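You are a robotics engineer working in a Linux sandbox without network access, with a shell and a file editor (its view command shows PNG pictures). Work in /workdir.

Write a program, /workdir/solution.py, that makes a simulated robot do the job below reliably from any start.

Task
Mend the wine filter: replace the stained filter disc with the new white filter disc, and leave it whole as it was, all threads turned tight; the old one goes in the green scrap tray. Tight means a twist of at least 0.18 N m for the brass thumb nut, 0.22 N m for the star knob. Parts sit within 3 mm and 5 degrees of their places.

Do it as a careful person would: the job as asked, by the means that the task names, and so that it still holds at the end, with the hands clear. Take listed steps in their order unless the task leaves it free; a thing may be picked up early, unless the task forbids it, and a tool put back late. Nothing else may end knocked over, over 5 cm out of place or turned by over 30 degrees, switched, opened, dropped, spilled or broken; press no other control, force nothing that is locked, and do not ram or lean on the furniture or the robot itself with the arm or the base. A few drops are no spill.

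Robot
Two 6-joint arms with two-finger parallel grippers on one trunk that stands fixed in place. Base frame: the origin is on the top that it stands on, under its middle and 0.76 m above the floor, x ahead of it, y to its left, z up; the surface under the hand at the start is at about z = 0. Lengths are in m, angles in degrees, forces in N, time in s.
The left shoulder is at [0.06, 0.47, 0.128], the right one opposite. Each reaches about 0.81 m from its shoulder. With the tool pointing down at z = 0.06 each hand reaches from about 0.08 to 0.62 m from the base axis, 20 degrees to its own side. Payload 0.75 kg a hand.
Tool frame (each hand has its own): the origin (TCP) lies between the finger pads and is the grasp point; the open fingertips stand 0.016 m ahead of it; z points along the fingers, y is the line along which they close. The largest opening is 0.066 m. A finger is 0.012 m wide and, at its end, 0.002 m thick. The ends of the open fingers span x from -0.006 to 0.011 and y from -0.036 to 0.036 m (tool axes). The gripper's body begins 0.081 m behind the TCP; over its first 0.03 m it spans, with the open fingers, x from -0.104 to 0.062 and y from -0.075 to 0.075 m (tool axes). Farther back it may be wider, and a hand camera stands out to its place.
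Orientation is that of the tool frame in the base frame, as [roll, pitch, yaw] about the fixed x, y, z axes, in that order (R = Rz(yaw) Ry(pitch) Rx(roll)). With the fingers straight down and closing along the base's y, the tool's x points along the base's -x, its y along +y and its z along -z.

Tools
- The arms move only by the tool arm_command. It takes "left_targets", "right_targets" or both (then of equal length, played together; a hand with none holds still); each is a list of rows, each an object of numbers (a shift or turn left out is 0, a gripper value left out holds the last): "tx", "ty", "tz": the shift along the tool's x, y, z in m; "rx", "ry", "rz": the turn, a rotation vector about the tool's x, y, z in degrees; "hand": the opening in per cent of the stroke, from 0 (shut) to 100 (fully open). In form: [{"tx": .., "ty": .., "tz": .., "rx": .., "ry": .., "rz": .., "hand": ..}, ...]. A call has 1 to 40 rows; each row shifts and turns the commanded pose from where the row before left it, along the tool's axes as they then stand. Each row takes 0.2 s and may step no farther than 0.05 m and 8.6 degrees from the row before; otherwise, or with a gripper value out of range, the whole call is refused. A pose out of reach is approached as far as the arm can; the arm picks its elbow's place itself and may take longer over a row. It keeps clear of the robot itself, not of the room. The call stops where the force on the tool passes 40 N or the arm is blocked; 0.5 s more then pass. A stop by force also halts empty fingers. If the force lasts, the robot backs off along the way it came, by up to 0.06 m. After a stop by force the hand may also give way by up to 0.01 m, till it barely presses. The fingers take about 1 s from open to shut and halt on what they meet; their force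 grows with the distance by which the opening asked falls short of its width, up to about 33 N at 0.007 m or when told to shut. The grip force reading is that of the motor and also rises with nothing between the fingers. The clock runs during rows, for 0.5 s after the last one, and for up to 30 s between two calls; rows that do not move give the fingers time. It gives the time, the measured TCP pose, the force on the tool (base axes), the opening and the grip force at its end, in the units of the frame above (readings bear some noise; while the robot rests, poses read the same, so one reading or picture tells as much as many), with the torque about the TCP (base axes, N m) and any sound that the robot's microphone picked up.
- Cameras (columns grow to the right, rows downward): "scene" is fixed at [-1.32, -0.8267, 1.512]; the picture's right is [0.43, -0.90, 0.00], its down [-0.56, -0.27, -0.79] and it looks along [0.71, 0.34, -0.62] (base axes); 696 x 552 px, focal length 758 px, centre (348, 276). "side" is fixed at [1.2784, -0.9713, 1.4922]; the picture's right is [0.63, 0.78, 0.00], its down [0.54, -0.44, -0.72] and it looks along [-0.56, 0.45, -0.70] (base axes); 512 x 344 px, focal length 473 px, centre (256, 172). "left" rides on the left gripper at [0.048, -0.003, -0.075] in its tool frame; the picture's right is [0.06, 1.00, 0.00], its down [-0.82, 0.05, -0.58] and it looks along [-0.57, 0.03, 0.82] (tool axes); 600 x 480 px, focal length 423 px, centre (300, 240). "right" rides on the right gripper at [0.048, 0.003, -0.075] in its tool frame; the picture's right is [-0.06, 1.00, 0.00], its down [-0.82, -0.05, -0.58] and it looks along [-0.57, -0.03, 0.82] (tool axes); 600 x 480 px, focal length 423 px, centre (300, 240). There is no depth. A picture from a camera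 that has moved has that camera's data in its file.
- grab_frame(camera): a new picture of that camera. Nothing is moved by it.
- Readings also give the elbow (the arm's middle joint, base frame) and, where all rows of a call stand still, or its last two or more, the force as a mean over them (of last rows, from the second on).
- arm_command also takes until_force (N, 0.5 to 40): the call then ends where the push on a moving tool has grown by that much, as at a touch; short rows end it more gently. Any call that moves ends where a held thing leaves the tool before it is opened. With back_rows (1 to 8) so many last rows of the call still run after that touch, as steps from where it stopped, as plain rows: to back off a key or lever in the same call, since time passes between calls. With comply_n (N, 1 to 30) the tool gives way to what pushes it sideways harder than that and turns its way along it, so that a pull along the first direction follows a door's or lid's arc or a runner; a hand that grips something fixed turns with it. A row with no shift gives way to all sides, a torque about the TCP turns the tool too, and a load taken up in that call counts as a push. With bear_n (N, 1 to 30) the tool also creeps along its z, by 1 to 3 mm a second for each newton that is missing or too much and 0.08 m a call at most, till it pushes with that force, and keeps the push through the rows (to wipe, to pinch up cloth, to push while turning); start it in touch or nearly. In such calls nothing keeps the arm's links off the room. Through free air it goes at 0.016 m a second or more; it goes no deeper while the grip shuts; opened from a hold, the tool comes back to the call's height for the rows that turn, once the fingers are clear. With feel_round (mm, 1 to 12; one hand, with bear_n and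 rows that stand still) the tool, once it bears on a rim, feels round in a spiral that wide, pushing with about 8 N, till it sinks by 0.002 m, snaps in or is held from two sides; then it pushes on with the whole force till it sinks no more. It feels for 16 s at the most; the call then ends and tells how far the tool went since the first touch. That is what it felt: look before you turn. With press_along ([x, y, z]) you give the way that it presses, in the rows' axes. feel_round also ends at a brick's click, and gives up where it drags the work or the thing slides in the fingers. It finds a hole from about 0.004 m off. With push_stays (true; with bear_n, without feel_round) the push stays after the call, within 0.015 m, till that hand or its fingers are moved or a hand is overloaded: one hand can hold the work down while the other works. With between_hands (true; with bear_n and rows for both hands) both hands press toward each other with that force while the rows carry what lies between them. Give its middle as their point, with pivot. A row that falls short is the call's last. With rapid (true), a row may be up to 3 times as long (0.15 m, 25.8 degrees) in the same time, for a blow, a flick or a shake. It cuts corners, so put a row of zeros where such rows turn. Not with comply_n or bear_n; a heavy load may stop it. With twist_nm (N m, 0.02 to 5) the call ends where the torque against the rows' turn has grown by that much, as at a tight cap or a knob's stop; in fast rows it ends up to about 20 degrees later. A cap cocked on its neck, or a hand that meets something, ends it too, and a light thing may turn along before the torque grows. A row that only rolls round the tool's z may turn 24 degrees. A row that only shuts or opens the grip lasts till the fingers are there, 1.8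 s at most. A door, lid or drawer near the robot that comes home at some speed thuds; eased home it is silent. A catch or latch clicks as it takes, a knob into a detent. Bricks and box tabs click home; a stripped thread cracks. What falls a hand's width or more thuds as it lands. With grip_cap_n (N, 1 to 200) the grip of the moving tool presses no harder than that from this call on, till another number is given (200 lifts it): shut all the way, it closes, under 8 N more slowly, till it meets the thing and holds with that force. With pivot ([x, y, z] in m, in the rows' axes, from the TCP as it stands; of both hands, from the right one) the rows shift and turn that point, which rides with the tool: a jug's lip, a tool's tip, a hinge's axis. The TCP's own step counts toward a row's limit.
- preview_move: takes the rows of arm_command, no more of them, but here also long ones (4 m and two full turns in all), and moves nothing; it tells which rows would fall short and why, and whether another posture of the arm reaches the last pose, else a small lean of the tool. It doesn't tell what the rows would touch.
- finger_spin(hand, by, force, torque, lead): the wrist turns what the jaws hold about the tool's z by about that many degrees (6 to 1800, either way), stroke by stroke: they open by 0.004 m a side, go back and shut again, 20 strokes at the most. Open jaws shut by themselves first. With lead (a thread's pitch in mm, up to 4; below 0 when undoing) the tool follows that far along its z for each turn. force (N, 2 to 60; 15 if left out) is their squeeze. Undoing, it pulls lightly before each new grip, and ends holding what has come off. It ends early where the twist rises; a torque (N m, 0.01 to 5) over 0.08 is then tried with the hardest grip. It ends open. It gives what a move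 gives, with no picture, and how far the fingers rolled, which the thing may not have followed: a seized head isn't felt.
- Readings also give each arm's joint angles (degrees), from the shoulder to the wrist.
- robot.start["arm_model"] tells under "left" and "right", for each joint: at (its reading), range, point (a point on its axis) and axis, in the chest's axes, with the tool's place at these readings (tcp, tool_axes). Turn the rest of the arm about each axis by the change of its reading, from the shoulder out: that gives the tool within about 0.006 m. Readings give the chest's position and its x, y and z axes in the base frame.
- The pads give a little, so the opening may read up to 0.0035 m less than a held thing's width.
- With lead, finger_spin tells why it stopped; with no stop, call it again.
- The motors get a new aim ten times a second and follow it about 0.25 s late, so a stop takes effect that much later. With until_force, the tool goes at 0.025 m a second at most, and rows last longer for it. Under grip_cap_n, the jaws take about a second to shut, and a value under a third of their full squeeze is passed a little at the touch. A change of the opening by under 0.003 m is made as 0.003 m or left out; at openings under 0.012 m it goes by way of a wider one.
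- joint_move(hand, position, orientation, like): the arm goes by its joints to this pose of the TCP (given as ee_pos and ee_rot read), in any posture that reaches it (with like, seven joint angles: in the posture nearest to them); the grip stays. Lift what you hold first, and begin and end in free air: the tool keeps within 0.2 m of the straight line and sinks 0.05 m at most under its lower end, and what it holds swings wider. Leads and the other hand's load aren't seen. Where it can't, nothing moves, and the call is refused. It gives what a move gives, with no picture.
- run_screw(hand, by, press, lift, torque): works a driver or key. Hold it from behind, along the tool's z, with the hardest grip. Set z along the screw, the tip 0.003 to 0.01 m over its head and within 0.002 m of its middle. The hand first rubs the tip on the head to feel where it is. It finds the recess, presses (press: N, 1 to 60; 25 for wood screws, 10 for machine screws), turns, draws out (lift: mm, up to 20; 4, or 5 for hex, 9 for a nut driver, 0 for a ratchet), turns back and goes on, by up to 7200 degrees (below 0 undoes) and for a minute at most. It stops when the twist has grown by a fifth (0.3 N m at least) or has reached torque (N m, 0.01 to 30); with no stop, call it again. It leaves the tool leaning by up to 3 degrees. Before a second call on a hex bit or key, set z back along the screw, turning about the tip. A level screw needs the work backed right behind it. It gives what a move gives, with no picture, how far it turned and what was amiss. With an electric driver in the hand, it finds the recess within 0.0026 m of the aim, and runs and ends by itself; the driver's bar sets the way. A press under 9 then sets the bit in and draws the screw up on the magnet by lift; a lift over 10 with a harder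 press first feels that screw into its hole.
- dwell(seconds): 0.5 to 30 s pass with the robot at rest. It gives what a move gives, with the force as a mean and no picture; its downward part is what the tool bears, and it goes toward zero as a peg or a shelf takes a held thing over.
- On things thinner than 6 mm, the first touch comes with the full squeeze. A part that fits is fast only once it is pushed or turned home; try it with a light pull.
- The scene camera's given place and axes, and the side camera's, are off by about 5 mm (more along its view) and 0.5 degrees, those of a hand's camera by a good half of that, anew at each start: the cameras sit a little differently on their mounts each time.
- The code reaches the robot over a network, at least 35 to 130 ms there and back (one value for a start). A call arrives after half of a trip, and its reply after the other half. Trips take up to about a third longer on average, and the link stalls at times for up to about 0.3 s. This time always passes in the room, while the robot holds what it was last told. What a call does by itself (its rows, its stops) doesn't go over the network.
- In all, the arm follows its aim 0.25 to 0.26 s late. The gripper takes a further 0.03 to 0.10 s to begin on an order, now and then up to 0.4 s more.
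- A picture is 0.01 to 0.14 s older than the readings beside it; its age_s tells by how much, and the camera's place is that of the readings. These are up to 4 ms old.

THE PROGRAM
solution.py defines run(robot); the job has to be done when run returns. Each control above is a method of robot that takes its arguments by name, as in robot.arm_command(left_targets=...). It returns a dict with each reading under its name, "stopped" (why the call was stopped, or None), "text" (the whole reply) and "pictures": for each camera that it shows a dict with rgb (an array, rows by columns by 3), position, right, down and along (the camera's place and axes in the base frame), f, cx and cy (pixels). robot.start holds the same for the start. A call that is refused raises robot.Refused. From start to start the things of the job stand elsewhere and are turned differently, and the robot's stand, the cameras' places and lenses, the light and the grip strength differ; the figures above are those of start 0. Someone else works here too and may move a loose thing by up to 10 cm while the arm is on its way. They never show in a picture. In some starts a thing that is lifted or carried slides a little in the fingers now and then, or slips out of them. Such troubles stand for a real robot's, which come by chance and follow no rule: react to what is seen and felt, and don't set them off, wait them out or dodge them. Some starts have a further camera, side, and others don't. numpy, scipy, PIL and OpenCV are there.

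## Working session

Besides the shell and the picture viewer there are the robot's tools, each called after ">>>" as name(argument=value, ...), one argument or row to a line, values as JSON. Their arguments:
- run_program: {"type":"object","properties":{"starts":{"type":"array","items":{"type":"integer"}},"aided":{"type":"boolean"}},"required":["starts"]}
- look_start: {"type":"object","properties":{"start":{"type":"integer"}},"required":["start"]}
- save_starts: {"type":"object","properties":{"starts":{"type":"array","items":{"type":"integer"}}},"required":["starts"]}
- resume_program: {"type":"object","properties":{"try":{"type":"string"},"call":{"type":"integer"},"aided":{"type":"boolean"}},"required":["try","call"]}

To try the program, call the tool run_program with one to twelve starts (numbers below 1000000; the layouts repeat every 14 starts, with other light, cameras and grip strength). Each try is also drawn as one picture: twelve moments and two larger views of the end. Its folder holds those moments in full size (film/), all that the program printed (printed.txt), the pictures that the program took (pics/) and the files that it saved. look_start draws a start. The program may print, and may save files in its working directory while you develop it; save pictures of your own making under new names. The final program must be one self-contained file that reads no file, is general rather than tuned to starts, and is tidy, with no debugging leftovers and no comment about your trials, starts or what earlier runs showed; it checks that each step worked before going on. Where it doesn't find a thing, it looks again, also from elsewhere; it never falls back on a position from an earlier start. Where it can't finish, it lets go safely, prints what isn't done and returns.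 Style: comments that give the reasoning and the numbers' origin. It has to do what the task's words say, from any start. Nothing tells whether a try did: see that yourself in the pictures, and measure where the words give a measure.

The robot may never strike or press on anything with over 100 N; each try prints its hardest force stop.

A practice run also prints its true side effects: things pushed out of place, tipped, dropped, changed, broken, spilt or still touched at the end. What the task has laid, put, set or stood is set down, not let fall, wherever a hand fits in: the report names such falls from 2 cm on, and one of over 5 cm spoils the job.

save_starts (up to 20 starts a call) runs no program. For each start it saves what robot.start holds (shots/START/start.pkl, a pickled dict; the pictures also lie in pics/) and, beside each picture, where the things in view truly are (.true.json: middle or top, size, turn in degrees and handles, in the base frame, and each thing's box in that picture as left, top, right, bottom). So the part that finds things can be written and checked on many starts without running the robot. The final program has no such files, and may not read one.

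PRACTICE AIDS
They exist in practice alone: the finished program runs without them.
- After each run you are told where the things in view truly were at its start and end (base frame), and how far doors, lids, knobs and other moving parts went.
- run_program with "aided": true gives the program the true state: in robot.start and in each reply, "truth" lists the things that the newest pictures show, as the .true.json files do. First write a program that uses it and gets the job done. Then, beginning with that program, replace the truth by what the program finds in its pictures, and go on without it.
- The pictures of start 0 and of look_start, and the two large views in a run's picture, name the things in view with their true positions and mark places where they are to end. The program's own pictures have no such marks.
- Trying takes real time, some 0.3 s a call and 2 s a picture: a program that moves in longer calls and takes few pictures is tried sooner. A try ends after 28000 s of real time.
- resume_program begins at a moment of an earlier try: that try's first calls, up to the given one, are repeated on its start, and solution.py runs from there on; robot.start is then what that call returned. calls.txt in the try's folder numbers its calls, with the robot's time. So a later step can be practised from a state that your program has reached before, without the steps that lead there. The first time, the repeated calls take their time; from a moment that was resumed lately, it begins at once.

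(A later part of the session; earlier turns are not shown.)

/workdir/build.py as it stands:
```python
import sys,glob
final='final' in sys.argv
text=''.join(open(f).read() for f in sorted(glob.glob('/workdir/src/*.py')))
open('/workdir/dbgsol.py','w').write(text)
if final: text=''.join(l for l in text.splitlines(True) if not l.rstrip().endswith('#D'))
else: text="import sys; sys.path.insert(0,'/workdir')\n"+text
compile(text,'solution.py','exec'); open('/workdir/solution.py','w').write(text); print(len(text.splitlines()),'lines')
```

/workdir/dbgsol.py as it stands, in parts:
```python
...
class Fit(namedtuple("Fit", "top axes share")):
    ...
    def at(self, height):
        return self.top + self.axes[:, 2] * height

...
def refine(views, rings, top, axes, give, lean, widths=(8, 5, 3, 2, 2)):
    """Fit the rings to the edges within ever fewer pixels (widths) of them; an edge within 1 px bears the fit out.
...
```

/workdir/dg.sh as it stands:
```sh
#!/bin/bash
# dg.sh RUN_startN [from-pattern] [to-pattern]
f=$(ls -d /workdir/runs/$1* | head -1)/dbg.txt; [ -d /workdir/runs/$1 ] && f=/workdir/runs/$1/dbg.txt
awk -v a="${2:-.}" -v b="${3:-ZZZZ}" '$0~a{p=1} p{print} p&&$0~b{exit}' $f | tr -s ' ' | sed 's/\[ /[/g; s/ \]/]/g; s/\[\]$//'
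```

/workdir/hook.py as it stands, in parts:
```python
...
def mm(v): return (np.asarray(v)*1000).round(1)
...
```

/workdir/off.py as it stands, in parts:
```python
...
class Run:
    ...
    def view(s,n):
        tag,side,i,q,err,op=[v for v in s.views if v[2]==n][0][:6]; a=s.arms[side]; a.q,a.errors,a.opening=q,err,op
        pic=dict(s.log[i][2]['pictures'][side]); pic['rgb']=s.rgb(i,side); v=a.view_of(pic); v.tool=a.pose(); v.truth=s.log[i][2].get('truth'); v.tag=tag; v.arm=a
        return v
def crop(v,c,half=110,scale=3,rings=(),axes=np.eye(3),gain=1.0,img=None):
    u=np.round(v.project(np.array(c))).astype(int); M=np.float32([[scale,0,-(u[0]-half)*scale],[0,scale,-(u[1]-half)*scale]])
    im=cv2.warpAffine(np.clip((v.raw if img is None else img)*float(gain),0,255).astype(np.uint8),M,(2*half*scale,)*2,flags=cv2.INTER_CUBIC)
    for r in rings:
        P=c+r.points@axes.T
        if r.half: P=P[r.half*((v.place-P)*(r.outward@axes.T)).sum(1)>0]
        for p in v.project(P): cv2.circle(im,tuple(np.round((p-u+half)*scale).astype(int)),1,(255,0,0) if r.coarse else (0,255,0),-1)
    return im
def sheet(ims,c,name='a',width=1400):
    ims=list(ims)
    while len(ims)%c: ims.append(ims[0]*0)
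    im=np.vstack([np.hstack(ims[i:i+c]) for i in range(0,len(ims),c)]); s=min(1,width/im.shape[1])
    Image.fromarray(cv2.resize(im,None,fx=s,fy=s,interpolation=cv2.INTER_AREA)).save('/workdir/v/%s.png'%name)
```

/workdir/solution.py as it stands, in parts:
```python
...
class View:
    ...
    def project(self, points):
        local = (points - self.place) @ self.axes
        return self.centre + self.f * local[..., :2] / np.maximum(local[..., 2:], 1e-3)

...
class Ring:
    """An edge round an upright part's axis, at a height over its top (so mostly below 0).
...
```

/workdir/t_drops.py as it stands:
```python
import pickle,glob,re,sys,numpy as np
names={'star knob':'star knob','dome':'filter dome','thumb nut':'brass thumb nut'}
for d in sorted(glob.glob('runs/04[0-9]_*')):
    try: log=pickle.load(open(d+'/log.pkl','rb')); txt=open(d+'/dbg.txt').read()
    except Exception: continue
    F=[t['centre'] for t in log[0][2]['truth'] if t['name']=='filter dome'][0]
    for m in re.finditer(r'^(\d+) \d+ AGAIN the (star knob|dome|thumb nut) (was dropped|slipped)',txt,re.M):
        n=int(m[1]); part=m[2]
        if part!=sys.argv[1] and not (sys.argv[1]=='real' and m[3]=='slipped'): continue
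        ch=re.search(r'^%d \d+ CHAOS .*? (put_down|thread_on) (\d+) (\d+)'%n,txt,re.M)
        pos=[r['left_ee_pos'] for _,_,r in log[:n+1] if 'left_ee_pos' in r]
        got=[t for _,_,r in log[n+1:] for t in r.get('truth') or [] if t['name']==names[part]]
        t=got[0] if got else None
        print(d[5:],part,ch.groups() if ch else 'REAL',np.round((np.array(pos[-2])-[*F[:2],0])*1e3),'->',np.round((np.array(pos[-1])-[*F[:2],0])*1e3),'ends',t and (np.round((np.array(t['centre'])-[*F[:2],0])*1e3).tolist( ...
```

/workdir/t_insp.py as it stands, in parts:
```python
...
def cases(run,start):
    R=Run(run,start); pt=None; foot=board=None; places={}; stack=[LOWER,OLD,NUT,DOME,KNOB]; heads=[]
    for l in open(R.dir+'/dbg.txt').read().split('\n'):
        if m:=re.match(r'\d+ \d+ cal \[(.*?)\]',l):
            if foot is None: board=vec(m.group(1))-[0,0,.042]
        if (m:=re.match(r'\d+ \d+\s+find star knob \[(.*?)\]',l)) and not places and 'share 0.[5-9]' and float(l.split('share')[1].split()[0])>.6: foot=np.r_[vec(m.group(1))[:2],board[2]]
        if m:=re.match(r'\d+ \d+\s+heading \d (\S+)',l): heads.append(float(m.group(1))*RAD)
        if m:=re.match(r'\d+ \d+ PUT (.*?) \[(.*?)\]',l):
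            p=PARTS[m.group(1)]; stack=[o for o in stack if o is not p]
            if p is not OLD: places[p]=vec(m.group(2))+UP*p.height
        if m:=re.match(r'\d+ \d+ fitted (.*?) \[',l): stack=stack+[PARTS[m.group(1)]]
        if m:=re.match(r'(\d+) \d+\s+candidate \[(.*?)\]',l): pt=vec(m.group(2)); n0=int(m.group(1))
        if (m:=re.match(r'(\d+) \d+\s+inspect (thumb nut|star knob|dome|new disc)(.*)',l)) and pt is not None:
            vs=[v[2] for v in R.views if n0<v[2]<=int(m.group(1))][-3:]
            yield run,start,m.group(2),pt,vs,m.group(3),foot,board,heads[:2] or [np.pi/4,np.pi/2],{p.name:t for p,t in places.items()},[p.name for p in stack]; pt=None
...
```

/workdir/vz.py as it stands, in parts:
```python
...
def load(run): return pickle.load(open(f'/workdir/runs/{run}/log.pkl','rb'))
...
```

```bash
cd /workdir && cat hook.py ex_rec.py ex_chaos.py dq.sh; for s in 132 137 141; do echo "=== $s"; ./dq.sh 053_start$s | tail -14; done
```

```text
import pickle, numpy as np
np.set_printoptions(suppress=True, precision=4, linewidth=250)
P=None
def mm(v): return (np.asarray(v)*1000).round(1)
def say(*a):
    if P is None:
        if VERBOSE: print(*a)
        return
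    with open('dbg.txt','a') as f: print('%d %.0f'%(len(P.log)-1,P.t),*a,file=f)
VERBOSE=False
def saw(arm):
    import sys
    f=sys._getframe(2); tag=f.f_code.co_name+' '+getattr(f.f_locals.get('part'),'name','')
    P.views.append((tag,arm.side,len(P.log)-1,arm.q.copy(),arm.errors.copy(),arm.opening))
    say('#',tag,changed(P.log[-1][2].get('truth')))
class Proxy:
    def __init__(s, robot):
        global P; P=s; _last.clear()
        s._r = robot; s.views = []; s.start = robot.start; s.Refused = robot.Refused; s.log = [('start', {}, robot.start)]; s.t=0
    def __getattr__(s, name):
        def call(**kw):
            r = getattr(s._r, name)(**kw); q=dict(r); s.t=r.get('t',s.t)
            q['pictures']={k:{a:b for a,b in p.items() if a!='rgb'} for k,p in r.get('pictures',{}).items()}
            s.log.append((name, kw, q))
            e=[l for l in r['text'].split('\n') if not l.startswith(('t:','left_','right_','chest','head','left joints','right joints'))]
            if name!='grab_frame' and e: say('EVENT',str(e)[:260])
            return r
        return call
    def finish(s):
        if any(r[2].get('truth') for r in s.log[:1]):
            r=s._r.grab_frame(camera='scene'); say('# end',changed(r.get('truth')))
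        pickle.dump(s.log, open('log.pkl', 'wb')); pickle.dump(s.views, open('views.pkl', 'wb'))
_last={}
def changed(truth):
    out=[]
    for t in truth or []:
        if 'centre' not in t: continue
        n=t['name'].replace('filter ','').replace('brass thumb ','').replace('star ','').replace('wine ','').replace(' disc','')
        v=(tuple(round(x*1000) for x in t['centre']),t.get('tilt'),t.get('yaw'))
        if v not in _last.setdefault(n,[]):
            _last[n]=(_last[n]+[v])[-(2 if n=='white' else 1):]; out.append('%s %s t%s y%s'%(n,*v))
    return '; '.join(out)
def restore(robot, run, start, call, foot):
    """Hands as they were at that call of an earlier run."""
    import glob, dbgsol
    d=glob.glob('/workdir/runs/%03d_start%s'%(run,start))[0]
    log,views=pickle.load(open(d+'/log.pkl','rb')),pickle.load(open(d+'/views.pkl','rb'))
    class R: start=log[0][2]
    hands=[]
    for side in ('left','right'):
        h=dbgsol.Hand(R,side,0.29 if side=='left' else 0.2); h.arm.robot=robot
        mine=[v for v in views if v[1]==side]
        if mine: h.arm.errors=mine[-1][4].copy()
        h.arm.read(robot.start); h.arm.wake(); h.foot=np.array(foot); hands.append(h)
    robot.log[0]=('start',{},log[0][2])
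    return hands
def counter(name):
    import os
    f='/workdir/%s.cnt'%name; n=int(open(f).read()) if os.path.exists(f) else 0
    open(f,'w').write(str(n+1)); return n
def truth_of(robot,name,cams=('scene','side','left')):
    for c in cams:
        try: r=robot._r.grab_frame(camera=c)
        except Exception: continue
        t=[t for t in r['truth'] if t['name'].endswith(name) and 'centre' in t and abs(t['centre'][2]-0.048)+abs(t['centre'][0]-0.245)+abs(t['centre'][1]+0.007)>0.005]
        if t: return t[0]
import sys; sys.path.insert(0,'/workdir')
from dbgsol import *
import hook
def run(robot):
    robot=Proxy(robot)
    try:
        t=robot.start['t']; print('t',t)
        w,r=hook.restore(robot,26,3,0,[0.2389,-0.0106,0.0007])
        w.board=np.array([.264,.2044,0.0007]); w.places={NEW:w.board+UP*.042}
        for p in (DOME,KNOB,NUT): w.reserve(p)
        if t<400:
            w.stack=[LOWER,OLD,NUT,DOME]; w.astray[KNOB]=UP; w.places[KNOB]=w.foot+[0,.06,.18]
            w.withdraw(); w.persist(w.take_off,KNOB)
        else:
            w.stack=[LOWER]; w.places.update({NUT:np.array([.4062,.2797,.0157]),DOME:np.array([.0857,.1719,.0967]),KNOB:np.array([.419,.17,.0277])})
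            todo=open('/workdir/scen.txt').read().split()
            todo=todo[hook.counter('rec')%len(todo)].split(',')
            w.withdraw()
            for k in todo:
                part=globals()[k[1:]]
                if k[0]=='f': w.astray[part]=UP; w.places[part]=w.foot+[0,.06,.18]; (part in w.spots or w.reserve(part)); w.persist(w.take_off,part)
                else: w.persist(w.put_on,part)
        print('done')
    except Failed as e: print('failed',e)
    finally: robot.finish()
import sys; sys.path.insert(0,'/workdir')
import dbgsol as S
from dbgsol import *
ODDS={'star knob':0.6,'dome':0.6,'thumb nut':0.4,'stained disc':0.5,'new disc':0.4}
def run(robot):
    rng=np.random.default_rng(int(abs(robot.start['pictures']['scene']['position'][0])*1e6))
    done=set(); send0=Arm.send
    def send(self,told,hand=None,still=1,**o):
        f,g=sys._getframe(2).f_code.co_name,sys._getframe(3).f_code.co_name
        if self.load and f=='move' and g in('put_down','thread_on') and len(told)>6 and (self.load,g) not in done:
            part=self.load; done.add((part,g))
            if rng.random()<ODDS[part.name] and not (part is NEW and g=='put_down'):
                k=rng.integers(1,len(told)-1); rows=[]
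                for n,q in enumerate(told[:k+2]):
                    new=self.rows_between(self.q_told,q); self.q_told=q
                    if n==k: new[0]['hand']=100
                    rows+=new
                self.read(self.robot.arm_command(**{self.side+'_targets':rows})); self.load=None
                say('CHAOS',part.name,g,k,len(told),mm(self.tcp))
                raise Slipped('the %s was dropped'%part.name)
        return send0(self,told,hand,still,**o)
    Arm.send=send
    S.run(robot)
#!/bin/bash
# brief log
/workdir/dg.sh "$@" | grep -v -E "nudge|[lr] move|marks|roll|# look_at *$" | sed -E 's/; (glass|water|orange|apple|fruit|disc board|board|leaflet|base|scrap|green)[^;]*//g' | cut -c1-170
=== 132
193 253 PUT dome [324.6 76.2 1.7]
194 257 EVENT ['heard: thud']
194 257 CHAOS dome put_down 14 17 [326.1 78.2 171.]
194 257 AGAIN the dome was dropped
198 261 SEEK dome
200 263 # look_at dome (263, 317, 49) t178 y45.0
206 275 # look_at orange (420, 513, 38) t17 y-178.0
209 281 # lookouts 
211 286 # lookouts 
211 286 candidate [260.5 315.9 4.4] 166 0.99
220 306 inspect dome [([257.1, 316.4, 55.4], 179, 0.74)]
220 306 STAND UP dome [257.7 316.1 7.4] 179
220 306 FAILED the dome lies where the hand can't take it
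230 323 # end 
=== 137
914 1294 # look_at dome (40, 189, 48) t180 y-62.0
920 1304 inspect dome 
929 1324 # lookouts 
931 1328 # lookouts 
931 1328 candidate [35.4 183.2 3.4] 165 0.96
939 1345 inspect dome 
943 1353 # lookouts 
945 1357 # lookouts 
947 1362 # lookouts 
947 1362 candidate [37.9 178. -0.5] 153 0.83
955 1378 inspect dome [([37.4, 186.4, 52.6], 180, 0.7), ([37.6, 186.8, 52.6], 179, 0.68), ([37.6, 186.7, 52.6], 179, 0.68)]
955 1378 STAND UP dome [37.1 186.6 4.6] 180
955 1378 FAILED the dome lies where the hand can't take it
965 1396 # end 
=== 141
991 1319 # lookouts 
991 1319 candidate [68.5 193.1 2.8] 168 0.76
999 1335 inspect dome 
1003 1343 # lookouts 
1005 1348 # lookouts 
1005 1348 candidate [69.6 187.4 -2.7] 154 0.64
1013 1364 inspect dome 
1017 1372 # lookouts 
1019 1376 # lookouts 
1021 1380 # lookouts 
1023 1385 # lookouts 
1025 1390 # lookouts 
1025 1390 FAILED the dome can't be found
1033 1401 # end 
```

```bash
cd /workdir && ls runs/053_start132 | head -20; cat off.py pv.py; cat scen.txt
```

```text
calls.txt
dbg.txt
film
film.png
log.pkl
pics
printed.txt
solution.py
views.pkl
import glob,pickle,sys
from dbgsol import *
import hook
from PIL import Image
class Run:
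    def __init__(s,run,start=None):
        s.dir=d=sorted(glob.glob('/workdir/runs/%03d_start%s'%(run,'*' if start is None else start)))[0]
        s.log,s.views=pickle.load(open(d+'/log.pkl','rb')),pickle.load(open(d+'/views.pkl','rb'))
        class R: start=s.log[0][2]
        s.arms={k:Arm(R,k) for k in ('left','right')}
    def rgb(s,n,side):
        files=sorted(glob.glob(s.dir+'/pics/*.png'),key=lambda f:int(f.split('/')[-1].split('_')[0])); grabs=[i for i,l in enumerate(s.log) if l[0]=='grab_frame']
        import json; want=s.log[n][2]['pictures'][side]; f=[f for f in files if side in f and (lambda j:np.allclose(j['position'],want['position'],atol=1e-4) and np.allclose(j['right'],want['right'],atol=1e-4) and j.get('age_s')==want.get('age_s'))(json.load(open(f[:-3]+'json')))][0]
        return np.array(Image.open(f).convert('RGB'))
    def view(s,n):
        tag,side,i,q,err,op=[v for v in s.views if v[2]==n][0][:6]; a=s.arms[side]; a.q,a.errors,a.opening=q,err,op
        pic=dict(s.log[i][2]['pictures'][side]); pic['rgb']=s.rgb(i,side); v=a.view_of(pic); v.tool=a.pose(); v.truth=s.log[i][2].get('truth'); v.tag=tag; v.arm=a
        return v
def crop(v,c,half=110,scale=3,rings=(),axes=np.eye(3),gain=1.0,img=None):
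    u=np.round(v.project(np.array(c))).astype(int); M=np.float32([[scale,0,-(u[0]-half)*scale],[0,scale,-(u[1]-half)*scale]])
    im=cv2.warpAffine(np.clip((v.raw if img is None else img)*float(gain),0,255).astype(np.uint8),M,(2*half*scale,)*2,flags=cv2.INTER_CUBIC)
    for r in rings:
        P=c+r.points@axes.T
        if r.half: P=P[r.half*((v.place-P)*(r.outward@axes.T)).sum(1)>0]
        for p in v.project(P): cv2.circle(im,tuple(np.round((p-u+half)*scale).astype(int)),1,(255,0,0) if r.coarse else (0,255,0),-1)
    return im
def sheet(ims,c,name='a',width=1400):
    ims=list(ims)
    while len(ims)%c: ims.append(ims[0]*0)
    im=np.vstack([np.hstack(ims[i:i+c]) for i in range(0,len(ims),c)]); s=min(1,width/im.shape[1])
    Image.fromarray(cv2.resize(im,None,fx=s,fy=s,interpolation=cv2.INTER_AREA)).save('/workdir/v/%s.png'%name)
# pv.py COLS RUN:START:n1,n2,tagpart ...   -> v/a.png
from off import *
ims=[]
for a in sys.argv[2:]:
    run,start,keys=a.split(':'); R=Run(int(run),start or None)
    for v in R.views:
        if any((k==str(v[2]) if k.isdigit() else k in v[0]) for k in keys.split(',')):
            im=R.rgb(v[2],v[1]).copy(); cv2.putText(im,'%s %s %d'%(start,v[0],v[2]),(5,25),0,0.8,(255,0,0),2); ims.append(im)
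sheet(ims,int(sys.argv[1]))
fNUT,pNEW,pNUT fNEW,fNUT fDOME
```

```bash
cd /workdir && ./dq.sh 053_start141 | grep -n -E "CHAOS|dome \(" | tail -12; ./dq.sh 053_start137 | grep -n -E "CHAOS|dome \(" | tail -8; python3 pv.py 3 53:132:213,216,218,220,209,211 2>&1 | tail -3; ./dg.sh 053_start132 205 222 | cut -c1-200 | grep -E "^[0-9]+ [0-9]+ #"
```

```text
1:9 11 # lookouts white (245, -7, 48) t0 y-90.0; white (270, 208, 28) t0 y-90.0; dome (245, -7, 78) t0 y-90.0; nut (245, -7, 97) t0 y-90.0; knob (245, -7, 140) t0 y-90.0; s
64:153 208 CHAOS star knob put_down 9 16 [434.3 170.7 164.8]
102:272 368 CHAOS dome put_down 2 17 [246.7 -0.5 247.7]
114:302 406 # in_hand dome dome (93, 174, 85) t0 y-102.0
119:313 416 # hover dome dome (95, 173, 48) t0 y-102.0
161:423 570 CHAOS thumb nut put_down 7 19 [352.1 156. 171.3]
206:523 696 CHAOS stained disc put_down 7 15 [311.8 -201.1 186.9]
304:747 976 CHAOS thumb nut thread_on 13 20 [293.7 61.4 165.6]
380:967 1277 CHAOS dome thread_on 11 17 [233.6 8.5 247.6]
383:972 1281 # look_at dome (65, 203, 48) t180 y30.0
108:259 380 # look_at dome (245, -7, 78) t0 y-89.0
118:284 417 # in_hand dome dome (91, 174, 91) t1 y-101.0
123:295 428 # hover dome dome (92, 176, 48) t0 y-102.0
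164:400 584 CHAOS thumb nut put_down 1 19 [260.8 18.7 167.4]
236:570 821 CHAOS stained disc put_down 2 15 [258.9 -59.7 187.6]
288:675 952 CHAOS thumb nut thread_on 8 20 [355.3 186.6 168.9]
365:909 1289 CHAOS dome thread_on 11 17 [227.3 17.5 250.7]
368:914 1294 # look_at dome (40, 189, 48) t180 y-62.0
206 275 # look_at orange (420, 513, 38) t17 y-178.0; fruit bowl (455, 503, 36) t0 y180.0; apple (492, 504, 37) t3 y-180.0
209 281 # lookouts 
211 286 # lookouts 
214 293 # look_at 
```

```bash
cd /workdir && python3 - <<'E'
import json,glob
for s in sorted(glob.glob('shots/2*'))[:16]:
    seen={}
    for f in glob.glob(s+'/pics/*.true.json'):
        j=json.load(open(f))
        for t in (j if isinstance(j,list) else j.get('things',j.get('truth',[]))):
            if 'centre' in t: seen[t['name']]=t
    d=[v for k,v in seen.items() if 'dome' in k]
    b=[v for k,v in seen.items() if 'bowl' in k]
    if d and b: print(s,[round(b[0]['centre'][i]-d[0]['centre'][i],3) for i in range(2)],b[0]['centre'],b[0].get('size'))
    else: print(s,list(seen))
print(d)
E
```

```text
shots/2 ['white filter disc', 'filter dome', 'brass thumb nut', 'star knob', 'stained filter disc', 'wine filter base', 'scrap tray', 'disc board', 'glass', 'water carafe']
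shots/200 ['white filter disc', 'filter dome', 'brass thumb nut', 'star knob', 'stained filter disc', 'wine filter base', 'disc board', 'scrap tray', 'glass', 'water carafe']
shots/201 ['white filter disc', 'filter dome', 'brass thumb nut', 'star knob', 'stained filter disc', 'scrap tray', 'disc board', 'wine filter base', 'wine filter leaflet', 'glass', 'water carafe']
shots/202 [0.31, 0.46] [0.455, 0.503, 0.036] [0.23, 0.219, 0.072]
shots/203 ['white filter disc', 'filter dome', 'brass thumb nut', 'star knob', 'stained filter disc', 'scrap tray', 'wine filter base', 'disc board', 'wine filter leaflet', 'glass', 'water carafe']
shots/204 ['white filter disc', 'filter dome', 'brass thumb nut', 'star knob', 'stained filter disc', 'wine filter base', 'disc board', 'scrap tray', 'glass', 'water carafe']
shots/205 [0.31, 0.46] [0.455, 0.503, 0.036] [0.23, 0.219, 0.072]
shots/206 ['white filter disc', 'filter dome', 'brass thumb nut', 'star knob', 'stained filter disc', 'wine filter base', 'disc board', 'scrap tray', 'glass']
shots/207 ['white filter disc', 'filter dome', 'brass thumb nut', 'star knob', 'stained filter disc', 'wine filter base', 'disc board', 'scrap tray', 'glass', 'water carafe', 'wine filter leaflet']
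shots/208 ['white filter disc', 'filter dome', 'brass thumb nut', 'star knob', 'stained filter disc', 'wine filter base', 'disc board', 'scrap tray', 'glass', 'water carafe', 'wine filter leaflet']
shots/209 ['white filter disc', 'filter dome', 'brass thumb nut', 'star knob', 'stained filter disc', 'wine filter base', 'disc board', 'scrap tray', 'glass', 'water carafe']
shots/210 [0.31, 0.46] [0.455, 0.503, 0.036] [0.23, 0.219, 0.072]
shots/211 ['white filter disc', 'filter dome', 'brass thumb nut', 'star knob', 'stained filter disc', 'scrap tray', 'disc board', 'wine filter base', 'wine filter leaflet', 'glass', 'water carafe']
shots/212 ['white filter disc', 'filter dome', 'brass thumb nut', 'star knob', 'stained filter disc', 'disc board', 'wine filter base', 'scrap tray', 'glass', 'water carafe', 'wine filter leaflet']
shots/213 ['white filter disc', 'filter dome', 'star knob', 'stained filter disc', 'wine filter base', 'scrap tray', 'disc board', 'wine filter leaflet', 'glass', 'water carafe']
shots/214 ['white filter disc', 'filter dome', 'brass thumb nut', 'star knob', 'stained filter disc', 'wine filter base', 'disc board', 'scrap tray', 'glass', 'water carafe']
[{'name': 'filter dome', 'centre': [0.245, -0.007, 0.078], 'size': [0.126, 0.126, 0.096], 'yaw': -90.0, 'tilt': 0, 'foot_top_z': [0.03, 0.126], 'box': [23, 0, 232, 74]}]
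```

View /workdir/v/a.png

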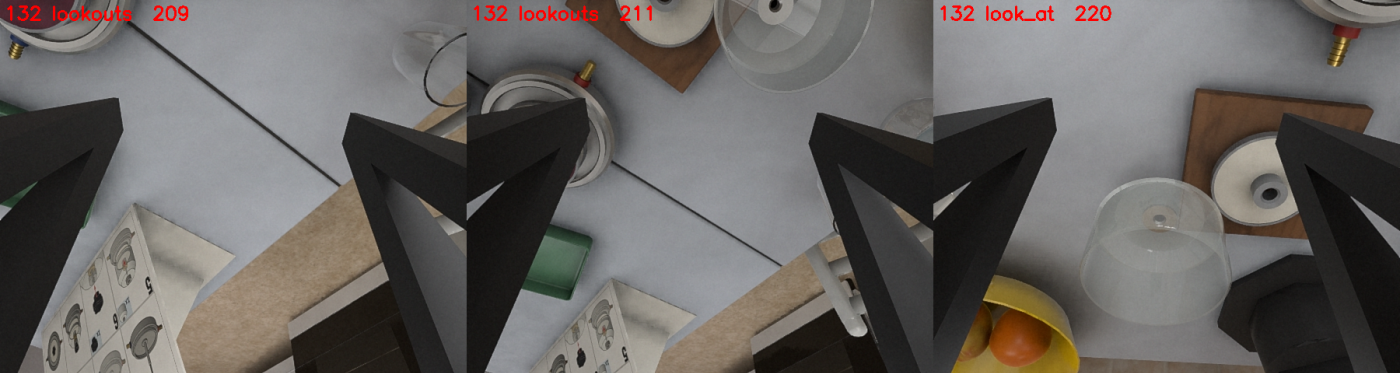

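```bash
cd /workdir && ./dg.sh 053_start141 966 1026 | cut -c1-150 | grep -v -E "move|roll" | head -60; python3 t_drops.py 2>/dev/null | grep -i dome | head -40
```

```text
739 966 nudge [419.2 278.3 29.9] [-1.1 0.1 -0.2] [0.3 0.1 0.2]
740 966 # seize thumb nut 
740 966 find thumb nut [419.2 278.6 14.] d [0. 0.3 0.9] share 0.72 [-0. 0.]
741 967 nudge [419.2 278.6 25.8] [-0.4 0.1 -0.9] [0.4 -0.2 0.1]
742 968 nudge [419.2 278.6 20.8] [-0.6 -0.5 -1.] [0.1 0.1 0.4]
743 969 nudge [419.2 278.6 16.8] [-0.9 -0.2 -0.5] [0. -0. 0.6]
743 969 ready [-0.4 0.9 0.5]
744 970 grip 0.0288 [421.5 281.8 16.4]
745 972 nudge [421.5 281.8 23.4] [-1.5 -0.4 2.8] [-0.4 0.1 0.3]
746 972 nudge [420.5 281.4 28.4] [-1.1 -0.5 1.] [-0.1 -0. -0.2]
746 972 FIT thumb nut
747 976 EVENT ['heard: thud']
747 976 CHAOS thumb nut thread_on 13 20 [293.7 61.4 165.6]
747 976 AGAIN the thumb nut was dropped
751 980 SEEK thumb nut
754 984 # look_at nut (300, 88, 8) t0 y-10.0; disc board (267, 210, 15) t0 y-90.0
754 984 candidate [306.7 83.1 8.5] 18 0.93
756 987 # look_at 
759 991 # look_at 
762 997 # look_at 
762 997 inspect thumb nut [([306.9, 83.4, 7.2], 5, 0.82), ([306.9, 83.4, 7.2], 175, 0.81), ([306.9, 83.4, 7.0], 178, 0.79)]
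762 997 STAND UP thumb nut [306.9 84. 14.7] 5
762 997 grip plan [307.9 86.2 17.2] 128 0 open 66.0 held [-0.08 0.02 -1.] room 2.8 cost 0.45
766 1004 # stand_up thumb nut 
766 1004 last look [0.2 0.3 -0.] 0.51
768 1006 nudge [308.1 86.7 47.9] [0. 0.7 -1.7] [0.4 0.3 -0.1]
769 1006 nudge [308.1 86.7 38.2] [-0.6 1.8 0.8] [-0. -0. -0.1]
770 1008 nudge [308.1 86.7 31.] [-0.2 1.1 0.4] [0.1 0.1 -0.1]
771 1008 nudge [308.1 86.7 29.1] [2.1 -2.7 2.1] [-0.4 -0.1 -0.1]
772 1009 nudge [308.1 86.7 29.1] [-0.4 0.9 0.4] [0.1 0.2 -0.1]
773 1010 nudge [308.1 86.7 25.5] [-0.4 1.2 0.8] [-0. 0. -0.1]
774 1011 nudge [308.1 86.7 22.3] [0.6 0.2 1.4] [-0.1 -0.2 -0.2]
775 1012 nudge [308.1 86.7 19.7] [-0. 0.1 0.8] [-0.2 0. -0.3]
776 1013 nudge [308.1 86.7 17.1] [0.2 0. -1.1] [-0.2 0. -0.2]
776 1013 ready [-0.1 -0.1 1.1]
777 1015 grip 0.0292 [308.4 87.4 15.1]
778 1016 nudge [308.4 87.4 22.1] [-1.4 1.8 -1.2] [0.2 0.3 0.]
779 1017 nudge [307.4 88.4 27.1] [-0.5 0.5 -0.4] [0.2 0.3 0.]
780 1019 PUT thumb nut [419.4 278.1 -0.6]
782 1022 # in_hand thumb nut nut (417, 279, 48) t3 y11.0
782 1022 find thumb nut [421.8 275.3 54.8] d [-0. -1.1 -0.3] share 0.60 [-1.2 -2.]
782 1022 held thumb nut [3.8 0.3 1.7] slid [1.1 0. 0.2] [-0.7 1.4] share 0.60 0.0292
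784 1025 nudge [419.6 281.8 25.2] [1.2 -0.1 -0.5] [-0.1 -0.1 0.]
785 1026 nudge [419.6 281.8 19.7] [0.1 0.7 0.7] [-0.1 -0.1 0.3]
```

```bash
cd /workdir && python3 build.py >/dev/null && cp old/final_051.py solution.py && cat > t_inv.py <<'E'
from off import *
ims=[]
for run,start,lo,hi,top in ((53,132,212,221,(257.7,316.1,7.4)),(53,137,948,956,(37.1,186.6,4.6))):
    R=Run(run,start)
    ns=[v[2] for v in R.views if lo<=v[2]<=hi]
    print(ns)
    for n in ns:
        v=R.view(n); top_=np.array(top)/1000*[1,1,0]+[0,0,0.001]
        ax=np.diag([1.,-1,-1])
        rings=[Ring(0.063,-0.096,'colour',0),Ring(0.018,0,'colour',0)]
        im=v.raw.copy()
        for r in rings:
            for p in v.project(top_+r.points[::3]@ax.T): cv2.circle(im,tuple(np.round(p).astype(int)),1,(255,0,0),-1)
        ims.append(im)
sheet(ims,3,width=1800)
E
python3 t_inv.py
```

```text
[214, 217, 220]
[950, 953, 955]
```

View /workdir/v/a.png

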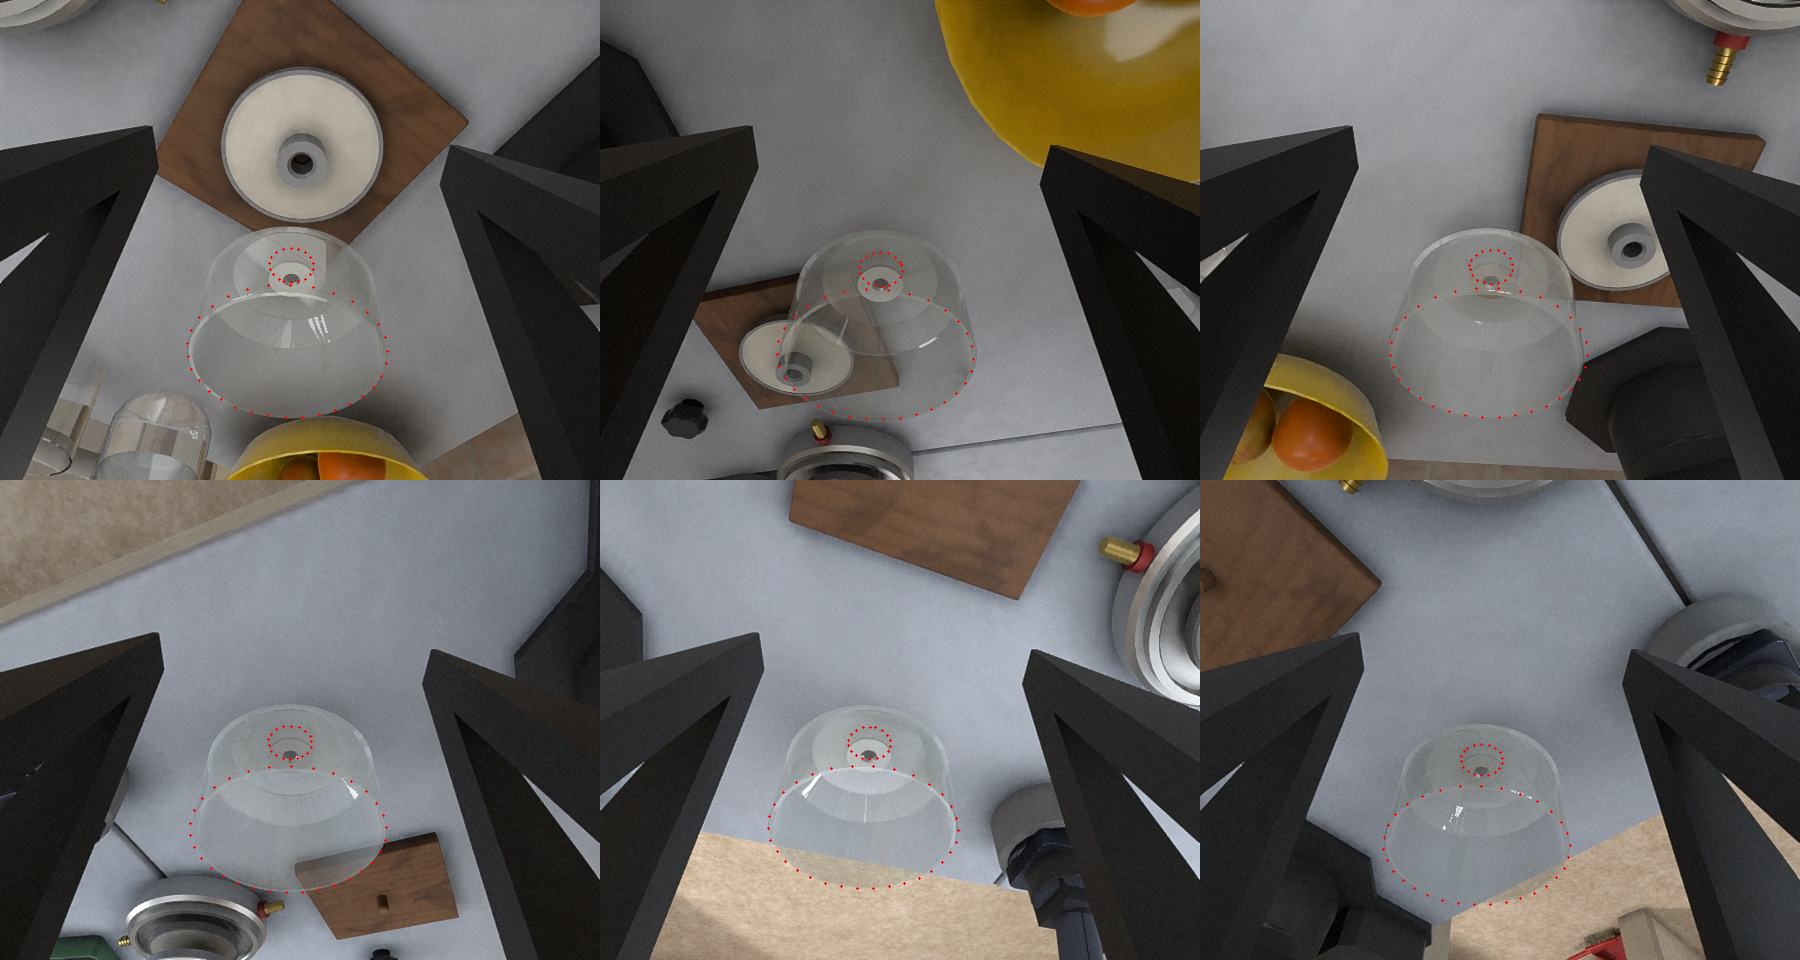

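```bash
cd /workdir && cat > t_inv.py <<'E'
from off import *
ims=[]
for run,start,lo,hi,top in ((53,132,212,221,(257.7,316.1,7.4)),(53,137,948,956,(37.1,186.6,4.6))):
    R=Run(run,start)
    ns=[v[2] for v in R.views if lo<=v[2]<=hi]
    vs=[R.view(n) for n in ns]
    top_=np.array(top)/1000*[1,1,0]+[0,0,0.001]; ax=np.diag([1.,-1,-1])
    for r,h in ((0.018,-0.018),(0.0067,-0.018),(0.063,-0.096),(0.060,-0.096)):
        f=refine(vs,[Ring(r,h,'colour',0,step=0.02)],top_,ax,0.02,0.02,(6,4,3,2))
        print(start,r,h,mm(f.at(h)),round(f.share,2),[round(refine([v],[Ring(r,h,'colour',0,step=0.02)],f.top,f.axes,0.001,0.02,(3,2)).share,2) for v in vs])
    for v in vs:
        im=np.clip((v.raw.astype(float)-90)*2.5,0,255)
        ims.append(crop(v,top_+[0,0,0.012],half=55,scale=5,img=im))
sheet(ims,3,width=1650)
E
python3 t_inv.py
```

```text
132 0.018 -0.018 [257.6 316.1  19.7] 0.86 [np.float64(0.94), np.float64(1.0), np.float64(0.72)]
132 0.0067 -0.018 [257.7 316.1  19.7] 0.94 [np.float64(0.97), np.float64(0.94), np.float64(0.97)]
132 0.063 -0.096 [259.5 316.1  98.5] 0.72 [np.float64(0.88), np.float64(0.71), np.float64(0.75)]
132 0.06 -0.096 [258.9 316.6  99.8] 0.49 [np.float64(0.81), np.float64(0.74), np.float64(0.66)]
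137 0.018 -0.018 [ 37.4 186.6  17.3] 0.81 [np.float64(0.81), np.float64(0.94), np.float64(0.79)]
137 0.0067 -0.018 [ 37.4 186.6  17.4] 0.84 [np.float64(0.86), np.float64(0.86), np.float64(0.97)]
137 0.063 -0.096 [ 37.1 186.7  96.4] 0.73 [np.float64(0.81), np.float64(0.92), np.float64(0.78)]
137 0.06 -0.096 [ 39.2 186.1  98. ] 0.63 [np.float64(0.57), np.float64(0.81), np.float64(0.77)]
```

View /workdir/v/a.png

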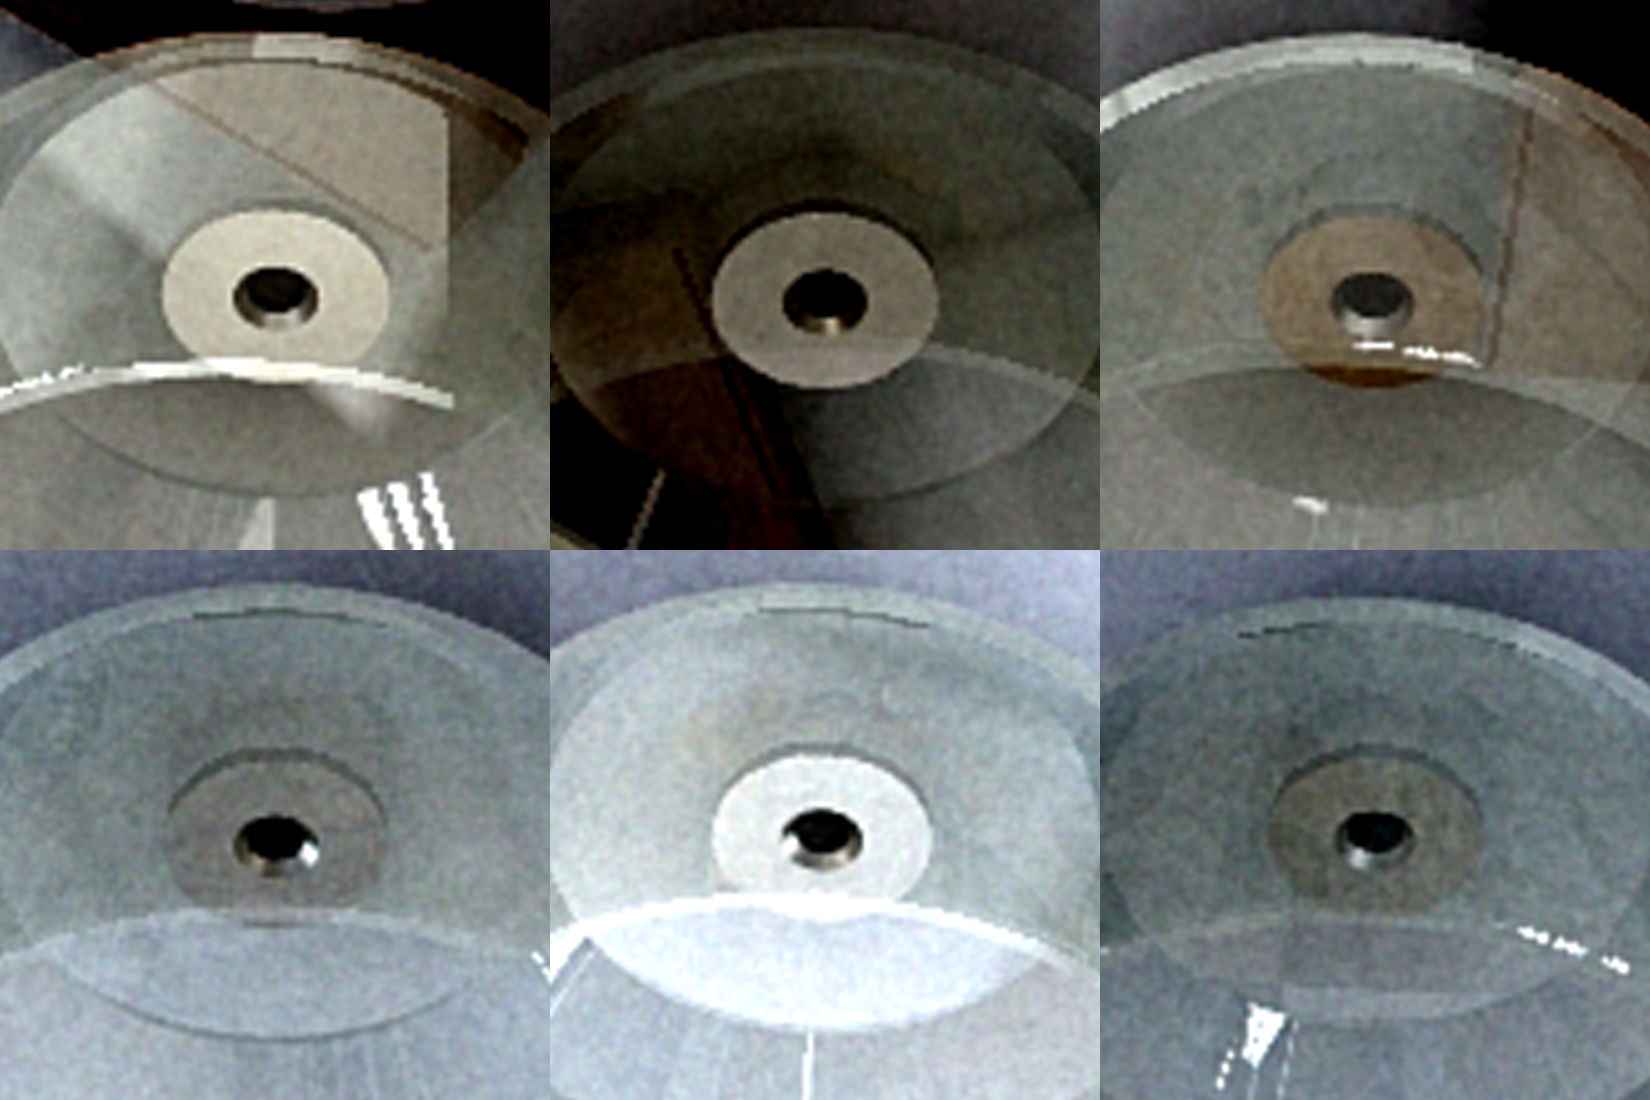

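```bash
cd /workdir && grep -A14 "STAND UP dome" runs/0{3,4,5}*/dbg.txt | grep -E "STAND UP dome|grip plan|grip 0|FAILED|AGAIN|last look" | sed 's#runs/##; s#/dbg.txt##' | cut -c1-150 | head -50; cat t_insp.py t_cmp.py; nproc
```

```text
038_start3:39 614 STAND UP dome [265.   10.6  45.8] 175
042_start42:432 666 STAND UP dome [720.  492.4  41.5] 132
042_start42-432 666 FAILED the dome lies where the hand can't take it
042_start43:226 309 STAND UP dome [ -7.4 -28.8 131.7] 78
042_start43-226 309   grip plan [ -7.3 -32.5 143.6] 9 -22 cost 22.64
042_start43-231 314   last look [ 0.6  0.7 -0.2] 0.22
042_start43:303 428 STAND UP dome [229.6  12.3 140.6] 20
042_start43-303 428   grip plan [227.7  14.4 144.2] -159 11 cost 0.59
042_start43-308 438   last look [-0.1  0.4  0.3] 0.95
042_start43:947 1279 STAND UP dome [121.5 166.7  95.4] 0
042_start43-947 1279   grip plan [122.1 163.7  99.4] 0 0 cost 0.14
042_start43-952 1287   last look [0.3 0.1 0.6] 0.85
042_start45:211 281 STAND UP dome [129.4 113.6  96.9] 0
042_start45-211 281   grip plan [130.  110.7 100.9] 2 0 cost 0.14
042_start45-216 288   last look [ 0.1  0.3 -0. ] 0.88
042_start45:769 1040 STAND UP dome [ 94.5 122.8  96.8] 0
042_start45-769 1040   grip plan [ 95.2 119.9 100.8] 7 0 cost 0.15
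042_start45-774 1048   last look [-0.1  0.1  0.3] 0.94
042_start46:248 369 STAND UP dome [-115.5  334.    96.8] 0
042_start46-248 369   grip plan [-118.   332.4  100.8] -4 0 cost 0.14
042_start46-253 378   last look [0.6 0.3 0.9] 0.92
042_start46:865 1221 STAND UP dome [ 82.1 254.3  97.1] 0
042_start46-865 1221   grip plan [ 82.  251.3 101.1] -6 0 cost 0.15
042_start46-870 1229   last look [0.1 0.1 0.4] 0.83
042_start47:849 1184 STAND UP dome [ 94.1 174.8  97.7] 0
042_start47-849 1184   grip plan [ 94.6 171.8 101.7] 3 0 cost 0.15
042_start47-854 1192   last look [-0.  -0.   0.1] 0.90
042_start48:209 288 STAND UP dome [166.8  54.3 142.4] 21
042_start48-209 288   grip plan [165.7  53.9 147.2] -83 -22 cost 0.54
042_start48-214 295   last look [ 0.4 -0.1  0.1] 0.81
042_start48:1068 1479 STAND UP dome [473.1 101.   64.6] 90
042_start48-1068 1479 FAILED the dome lies where the hand can't take it
042_start49:249 353 STAND UP dome [ 23.4 126.8  95.2] 0
042_start49-249 353   grip plan [ 25.9 128.4  99.2] 128 0 cost 0.25
042_start49-254 362   last look [ 0.1 -0.1  0.3] 0.86
042_start53:835 1150 STAND UP dome [-32.4  23.7  47.6] 106
042_start53-835 1150   grip plan [-36.6  27.3  56.3] -120 45 cost 5.18
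042_start53-836 1153 AGAIN a pose is out of the left arm's reach
042_start53:852 1180 STAND UP dome [51.9 83.8  9.8] 164
042_start53-852 1180 FAILED the dome lies where the hand can't take it
043_start57:200 268 STAND UP dome [ 92.3 178.3  94.9] 1
043_start57-200 268   grip plan [ 93.  175.3  98.9] 6 0 cost 0.16
043_start57-205 276   last look [0.6 0.  0.4] 0.91
043_start57:881 1159 STAND UP dome [153.7 130.8 102.5] 8
043_start57-881 1159   grip plan [151.7 129.8 106.5] -78 0 cost 0.33
043_start57-886 1166   last look [ 0.  -0.1  0. ] 0.97
043_start58:294 420 STAND UP dome [155.1 101.1 111.2] 20
043_start58-294 420   grip plan [157.1  98.8 116. ] 27 -11 cost 0.47
043_start58-299 428   last look [ 0.1  0.1 -0.1] 0.95
043_start59:265 368 STAND UP dome [213.5  52.9 143.2] 27
# replay all recorded inspections through the present inspect(); compare with what was found then, and the truth
from off import *
import dbgsol as S, re, multiprocessing as mp, os
PARTS={p.name:p for p in (NUT,KNOB,DOME,NEW,OLD)}
vec=lambda s:np.array(s.split(),float)/1000
def cases(run,start):
    R=Run(run,start); pt=None; foot=board=None; places={}; stack=[LOWER,OLD,NUT,DOME,KNOB]; heads=[]
    for l in open(R.dir+'/dbg.txt').read().split('\n'):
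        if m:=re.match(r'\d+ \d+ cal \[(.*?)\]',l):
            if foot is None: board=vec(m.group(1))-[0,0,.042]
        if (m:=re.match(r'\d+ \d+\s+find star knob \[(.*?)\]',l)) and not places and 'share 0.[5-9]' and float(l.split('share')[1].split()[0])>.6: foot=np.r_[vec(m.group(1))[:2],board[2]]
        if m:=re.match(r'\d+ \d+\s+heading \d (\S+)',l): heads.append(float(m.group(1))*RAD)
        if m:=re.match(r'\d+ \d+ PUT (.*?) \[(.*?)\]',l):
            p=PARTS[m.group(1)]; stack=[o for o in stack if o is not p]
            if p is not OLD: places[p]=vec(m.group(2))+UP*p.height
        if m:=re.match(r'\d+ \d+ fitted (.*?) \[',l): stack=stack+[PARTS[m.group(1)]]
        if m:=re.match(r'(\d+) \d+\s+candidate \[(.*?)\]',l): pt=vec(m.group(2)); n0=int(m.group(1))
        if (m:=re.match(r'(\d+) \d+\s+inspect (thumb nut|star knob|dome|new disc)(.*)',l)) and pt is not None:
            vs=[v[2] for v in R.views if n0<v[2]<=int(m.group(1))][-3:]
            yield run,start,m.group(2),pt,vs,m.group(3),foot,board,heads[:2] or [np.pi/4,np.pi/2],{p.name:t for p,t in places.items()},[p.name for p in stack]; pt=None
def job(a):
    run,start,name,pt,vs,txt,foot,board,heads,places,stack=a; R=Run(run,start); part=PARTS[name]; ALL={**PARTS,LOWER.name:LOWER}
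    try: views=[R.view(n) for n in vs]
    except Exception as e: return None
    class RR: start=R.log[0][2]
    h=Hand.__new__(Hand); h.arm=R.arms['left']; h.far=.29; h.foot,h.board=foot,board; h.astray={}; h.places={ALL[k]:t for k,t in places.items()}; h.stack=[ALL[k] for k in stack]
    S.find_heading=lambda v,m,r,y,arms: heads[arms==2]; h.map_fixtures([])
    it=iter(views); h.look_at=lambda *a:next(it,None)
    f=h.inspect(part,pt); used=sum(bool(v.things) for v in views)
    tr=[t for v in views for t in (v.truth or []) if t['name'].endswith(name.split()[-1]) and 'centre' in t]
    old=re.search(r'\(\[(.*?)\], (\d+), ([\d.]+)',txt)
    return '%s %s %s v%d | old %s | new %s | true %s'%(start,name[-4:],vs[:1],used,old and (np.array(eval(old.group(1))).round().astype(int).tolist(),int(old.group(2)),float(old.group(3))),f and (mm(f.at(-part.height/2)).round().astype(int).tolist(),round(f.tilt/RAD),round(float(f.share),2)),tr and (mm(tr[0]['centre']).astype(int).tolist(),tr[0]['tilt']))
if __name__=='__main__':
    jobs=[]
    for d in sorted(sum((glob.glob('runs/%03d_start*'%int(r)) for r in sys.argv[1:]),[])):
        if os.path.exists(d+'/dbg.txt'): jobs+=list(cases(int(d[5:8]),d.split('start')[1]))
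    print(len(jobs))
    with mp.Pool(2) as p:
        for r in p.imap(job,jobs):
            if r: print(r,flush=True)
import re,sys,numpy as np
n=0
for a,b in zip(open(sys.argv[1]),open(sys.argv[2])):
    if '|' not in a: continue
    g=lambda l:(lambda m:m and (np.array(eval(m.group(1))),int(m.group(2)),float(m.group(3))))(re.search(r'new \((\[.*?\]), (\d+), ([\d.]+)',l))
    x,y=g(a),g(b); f=(lambda t:min(t,180-t)) if ' nut' in a else (lambda t:t); n+=1
    if (x is None)!=(y is None) or x and (abs(f(x[1])-f(y[1]))>4 or abs(x[0]-y[0]).max()>1): print(b.split('|')[0],x,'->',y,b.split('|')[-1].strip())
print(n)
2
```

```bash
cd /workdir && grep -H -E "STAND UP dome" runs/0{3,4,5}*/dbg.txt | awk '$NF>35' | sed 's#runs/##; s#/dbg.txt##'; echo; for f in runs/0{2,3,4,5}*/dbg.txt; do awk -v f=$f '/(CHAOS dome|AGAIN the dome (slipped|was dropped))/{w=1} w&&/dome \(/{match($0,/dome \([^)]*\) t[0-9]+/); print f, substr($0,RSTART,RLENGTH); w=0}' $f; done | sed 's#runs/##; s#/dbg.txt##'
```

```text
038_start3:39 614 STAND UP dome [265.   10.6  45.8] 175
042_start42:432 666 STAND UP dome [720.  492.4  41.5] 132
042_start43:226 309 STAND UP dome [ -7.4 -28.8 131.7] 78
042_start48:1068 1479 STAND UP dome [473.1 101.   64.6] 90
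042_start53:835 1150 STAND UP dome [-32.4  23.7  47.6] 106
042_start53:852 1180 STAND UP dome [51.9 83.8  9.8] 164
053_start132:220 306 STAND UP dome [257.7 316.1   7.4] 179
053_start137:955 1378 STAND UP dome [ 37.1 186.6   4.6] 180

042_start42 dome (142, 44, 78) t0
042_start43 dome (233, 5, 96) t19
042_start43 dome (117, 173, 48) t0
042_start45 dome (135, 117, 48) t0
042_start45 dome (100, 126, 48) t0
042_start46 dome (-111, 335, 48) t0
042_start46 dome (86, 256, 48) t0
042_start47 dome (92, 174, 48) t0
042_start48 dome (156, 48, 97) t21
042_start48 dome (513, 109, 63) t90
042_start49 dome (27, 130, 48) t0
042_start50 dome (67, 61, 63) t89
042_start53 dome (51, 99, 51) t162
043_start57 dome (88, 185, 48) t0
043_start57 dome (154, 139, 55) t7
043_start58 dome (163, 87, 66) t20
043_start59 dome (228, 35, 100) t28
043_start59 dome (106, 156, 48) t0
043_start61 dome (21, 111, 48) t0
043_start61 dome (127, 103, 48) t0
043_start61 dome (136, 117, 48) t0
043_start61 dome (46, 173, 48) t0
043_start64 dome (93, 84, 48) t0
043_start64 dome (105, 55, 48) t0
043_start65 dome (186, 42, 100) t26
043_start67 dome (112, 100, 48) t0
047_start79 dome (143, 45, 78) t0
053_start132 dome (263, 317, 49) t178
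053_start133 dome (94, 177, 48) t0
053_start133 dome (-95, 57, 63) t89
053_start135 dome (355, 180, 48) t0
053_start136 dome (247, 46, 102) t11
053_start137 dome (245, -7, 78) t0
053_start137 dome (40, 189, 48) t180
053_start139 dome (220, 31, 100) t28
053_start139 dome (245, -7, 102) t10
053_start140 dome (387, 136, 48) t0
053_start141 dome (93, 174, 85) t0
053_start141 dome (65, 203, 48) t180
053_start142 dome (244, -5, 102) t13
```

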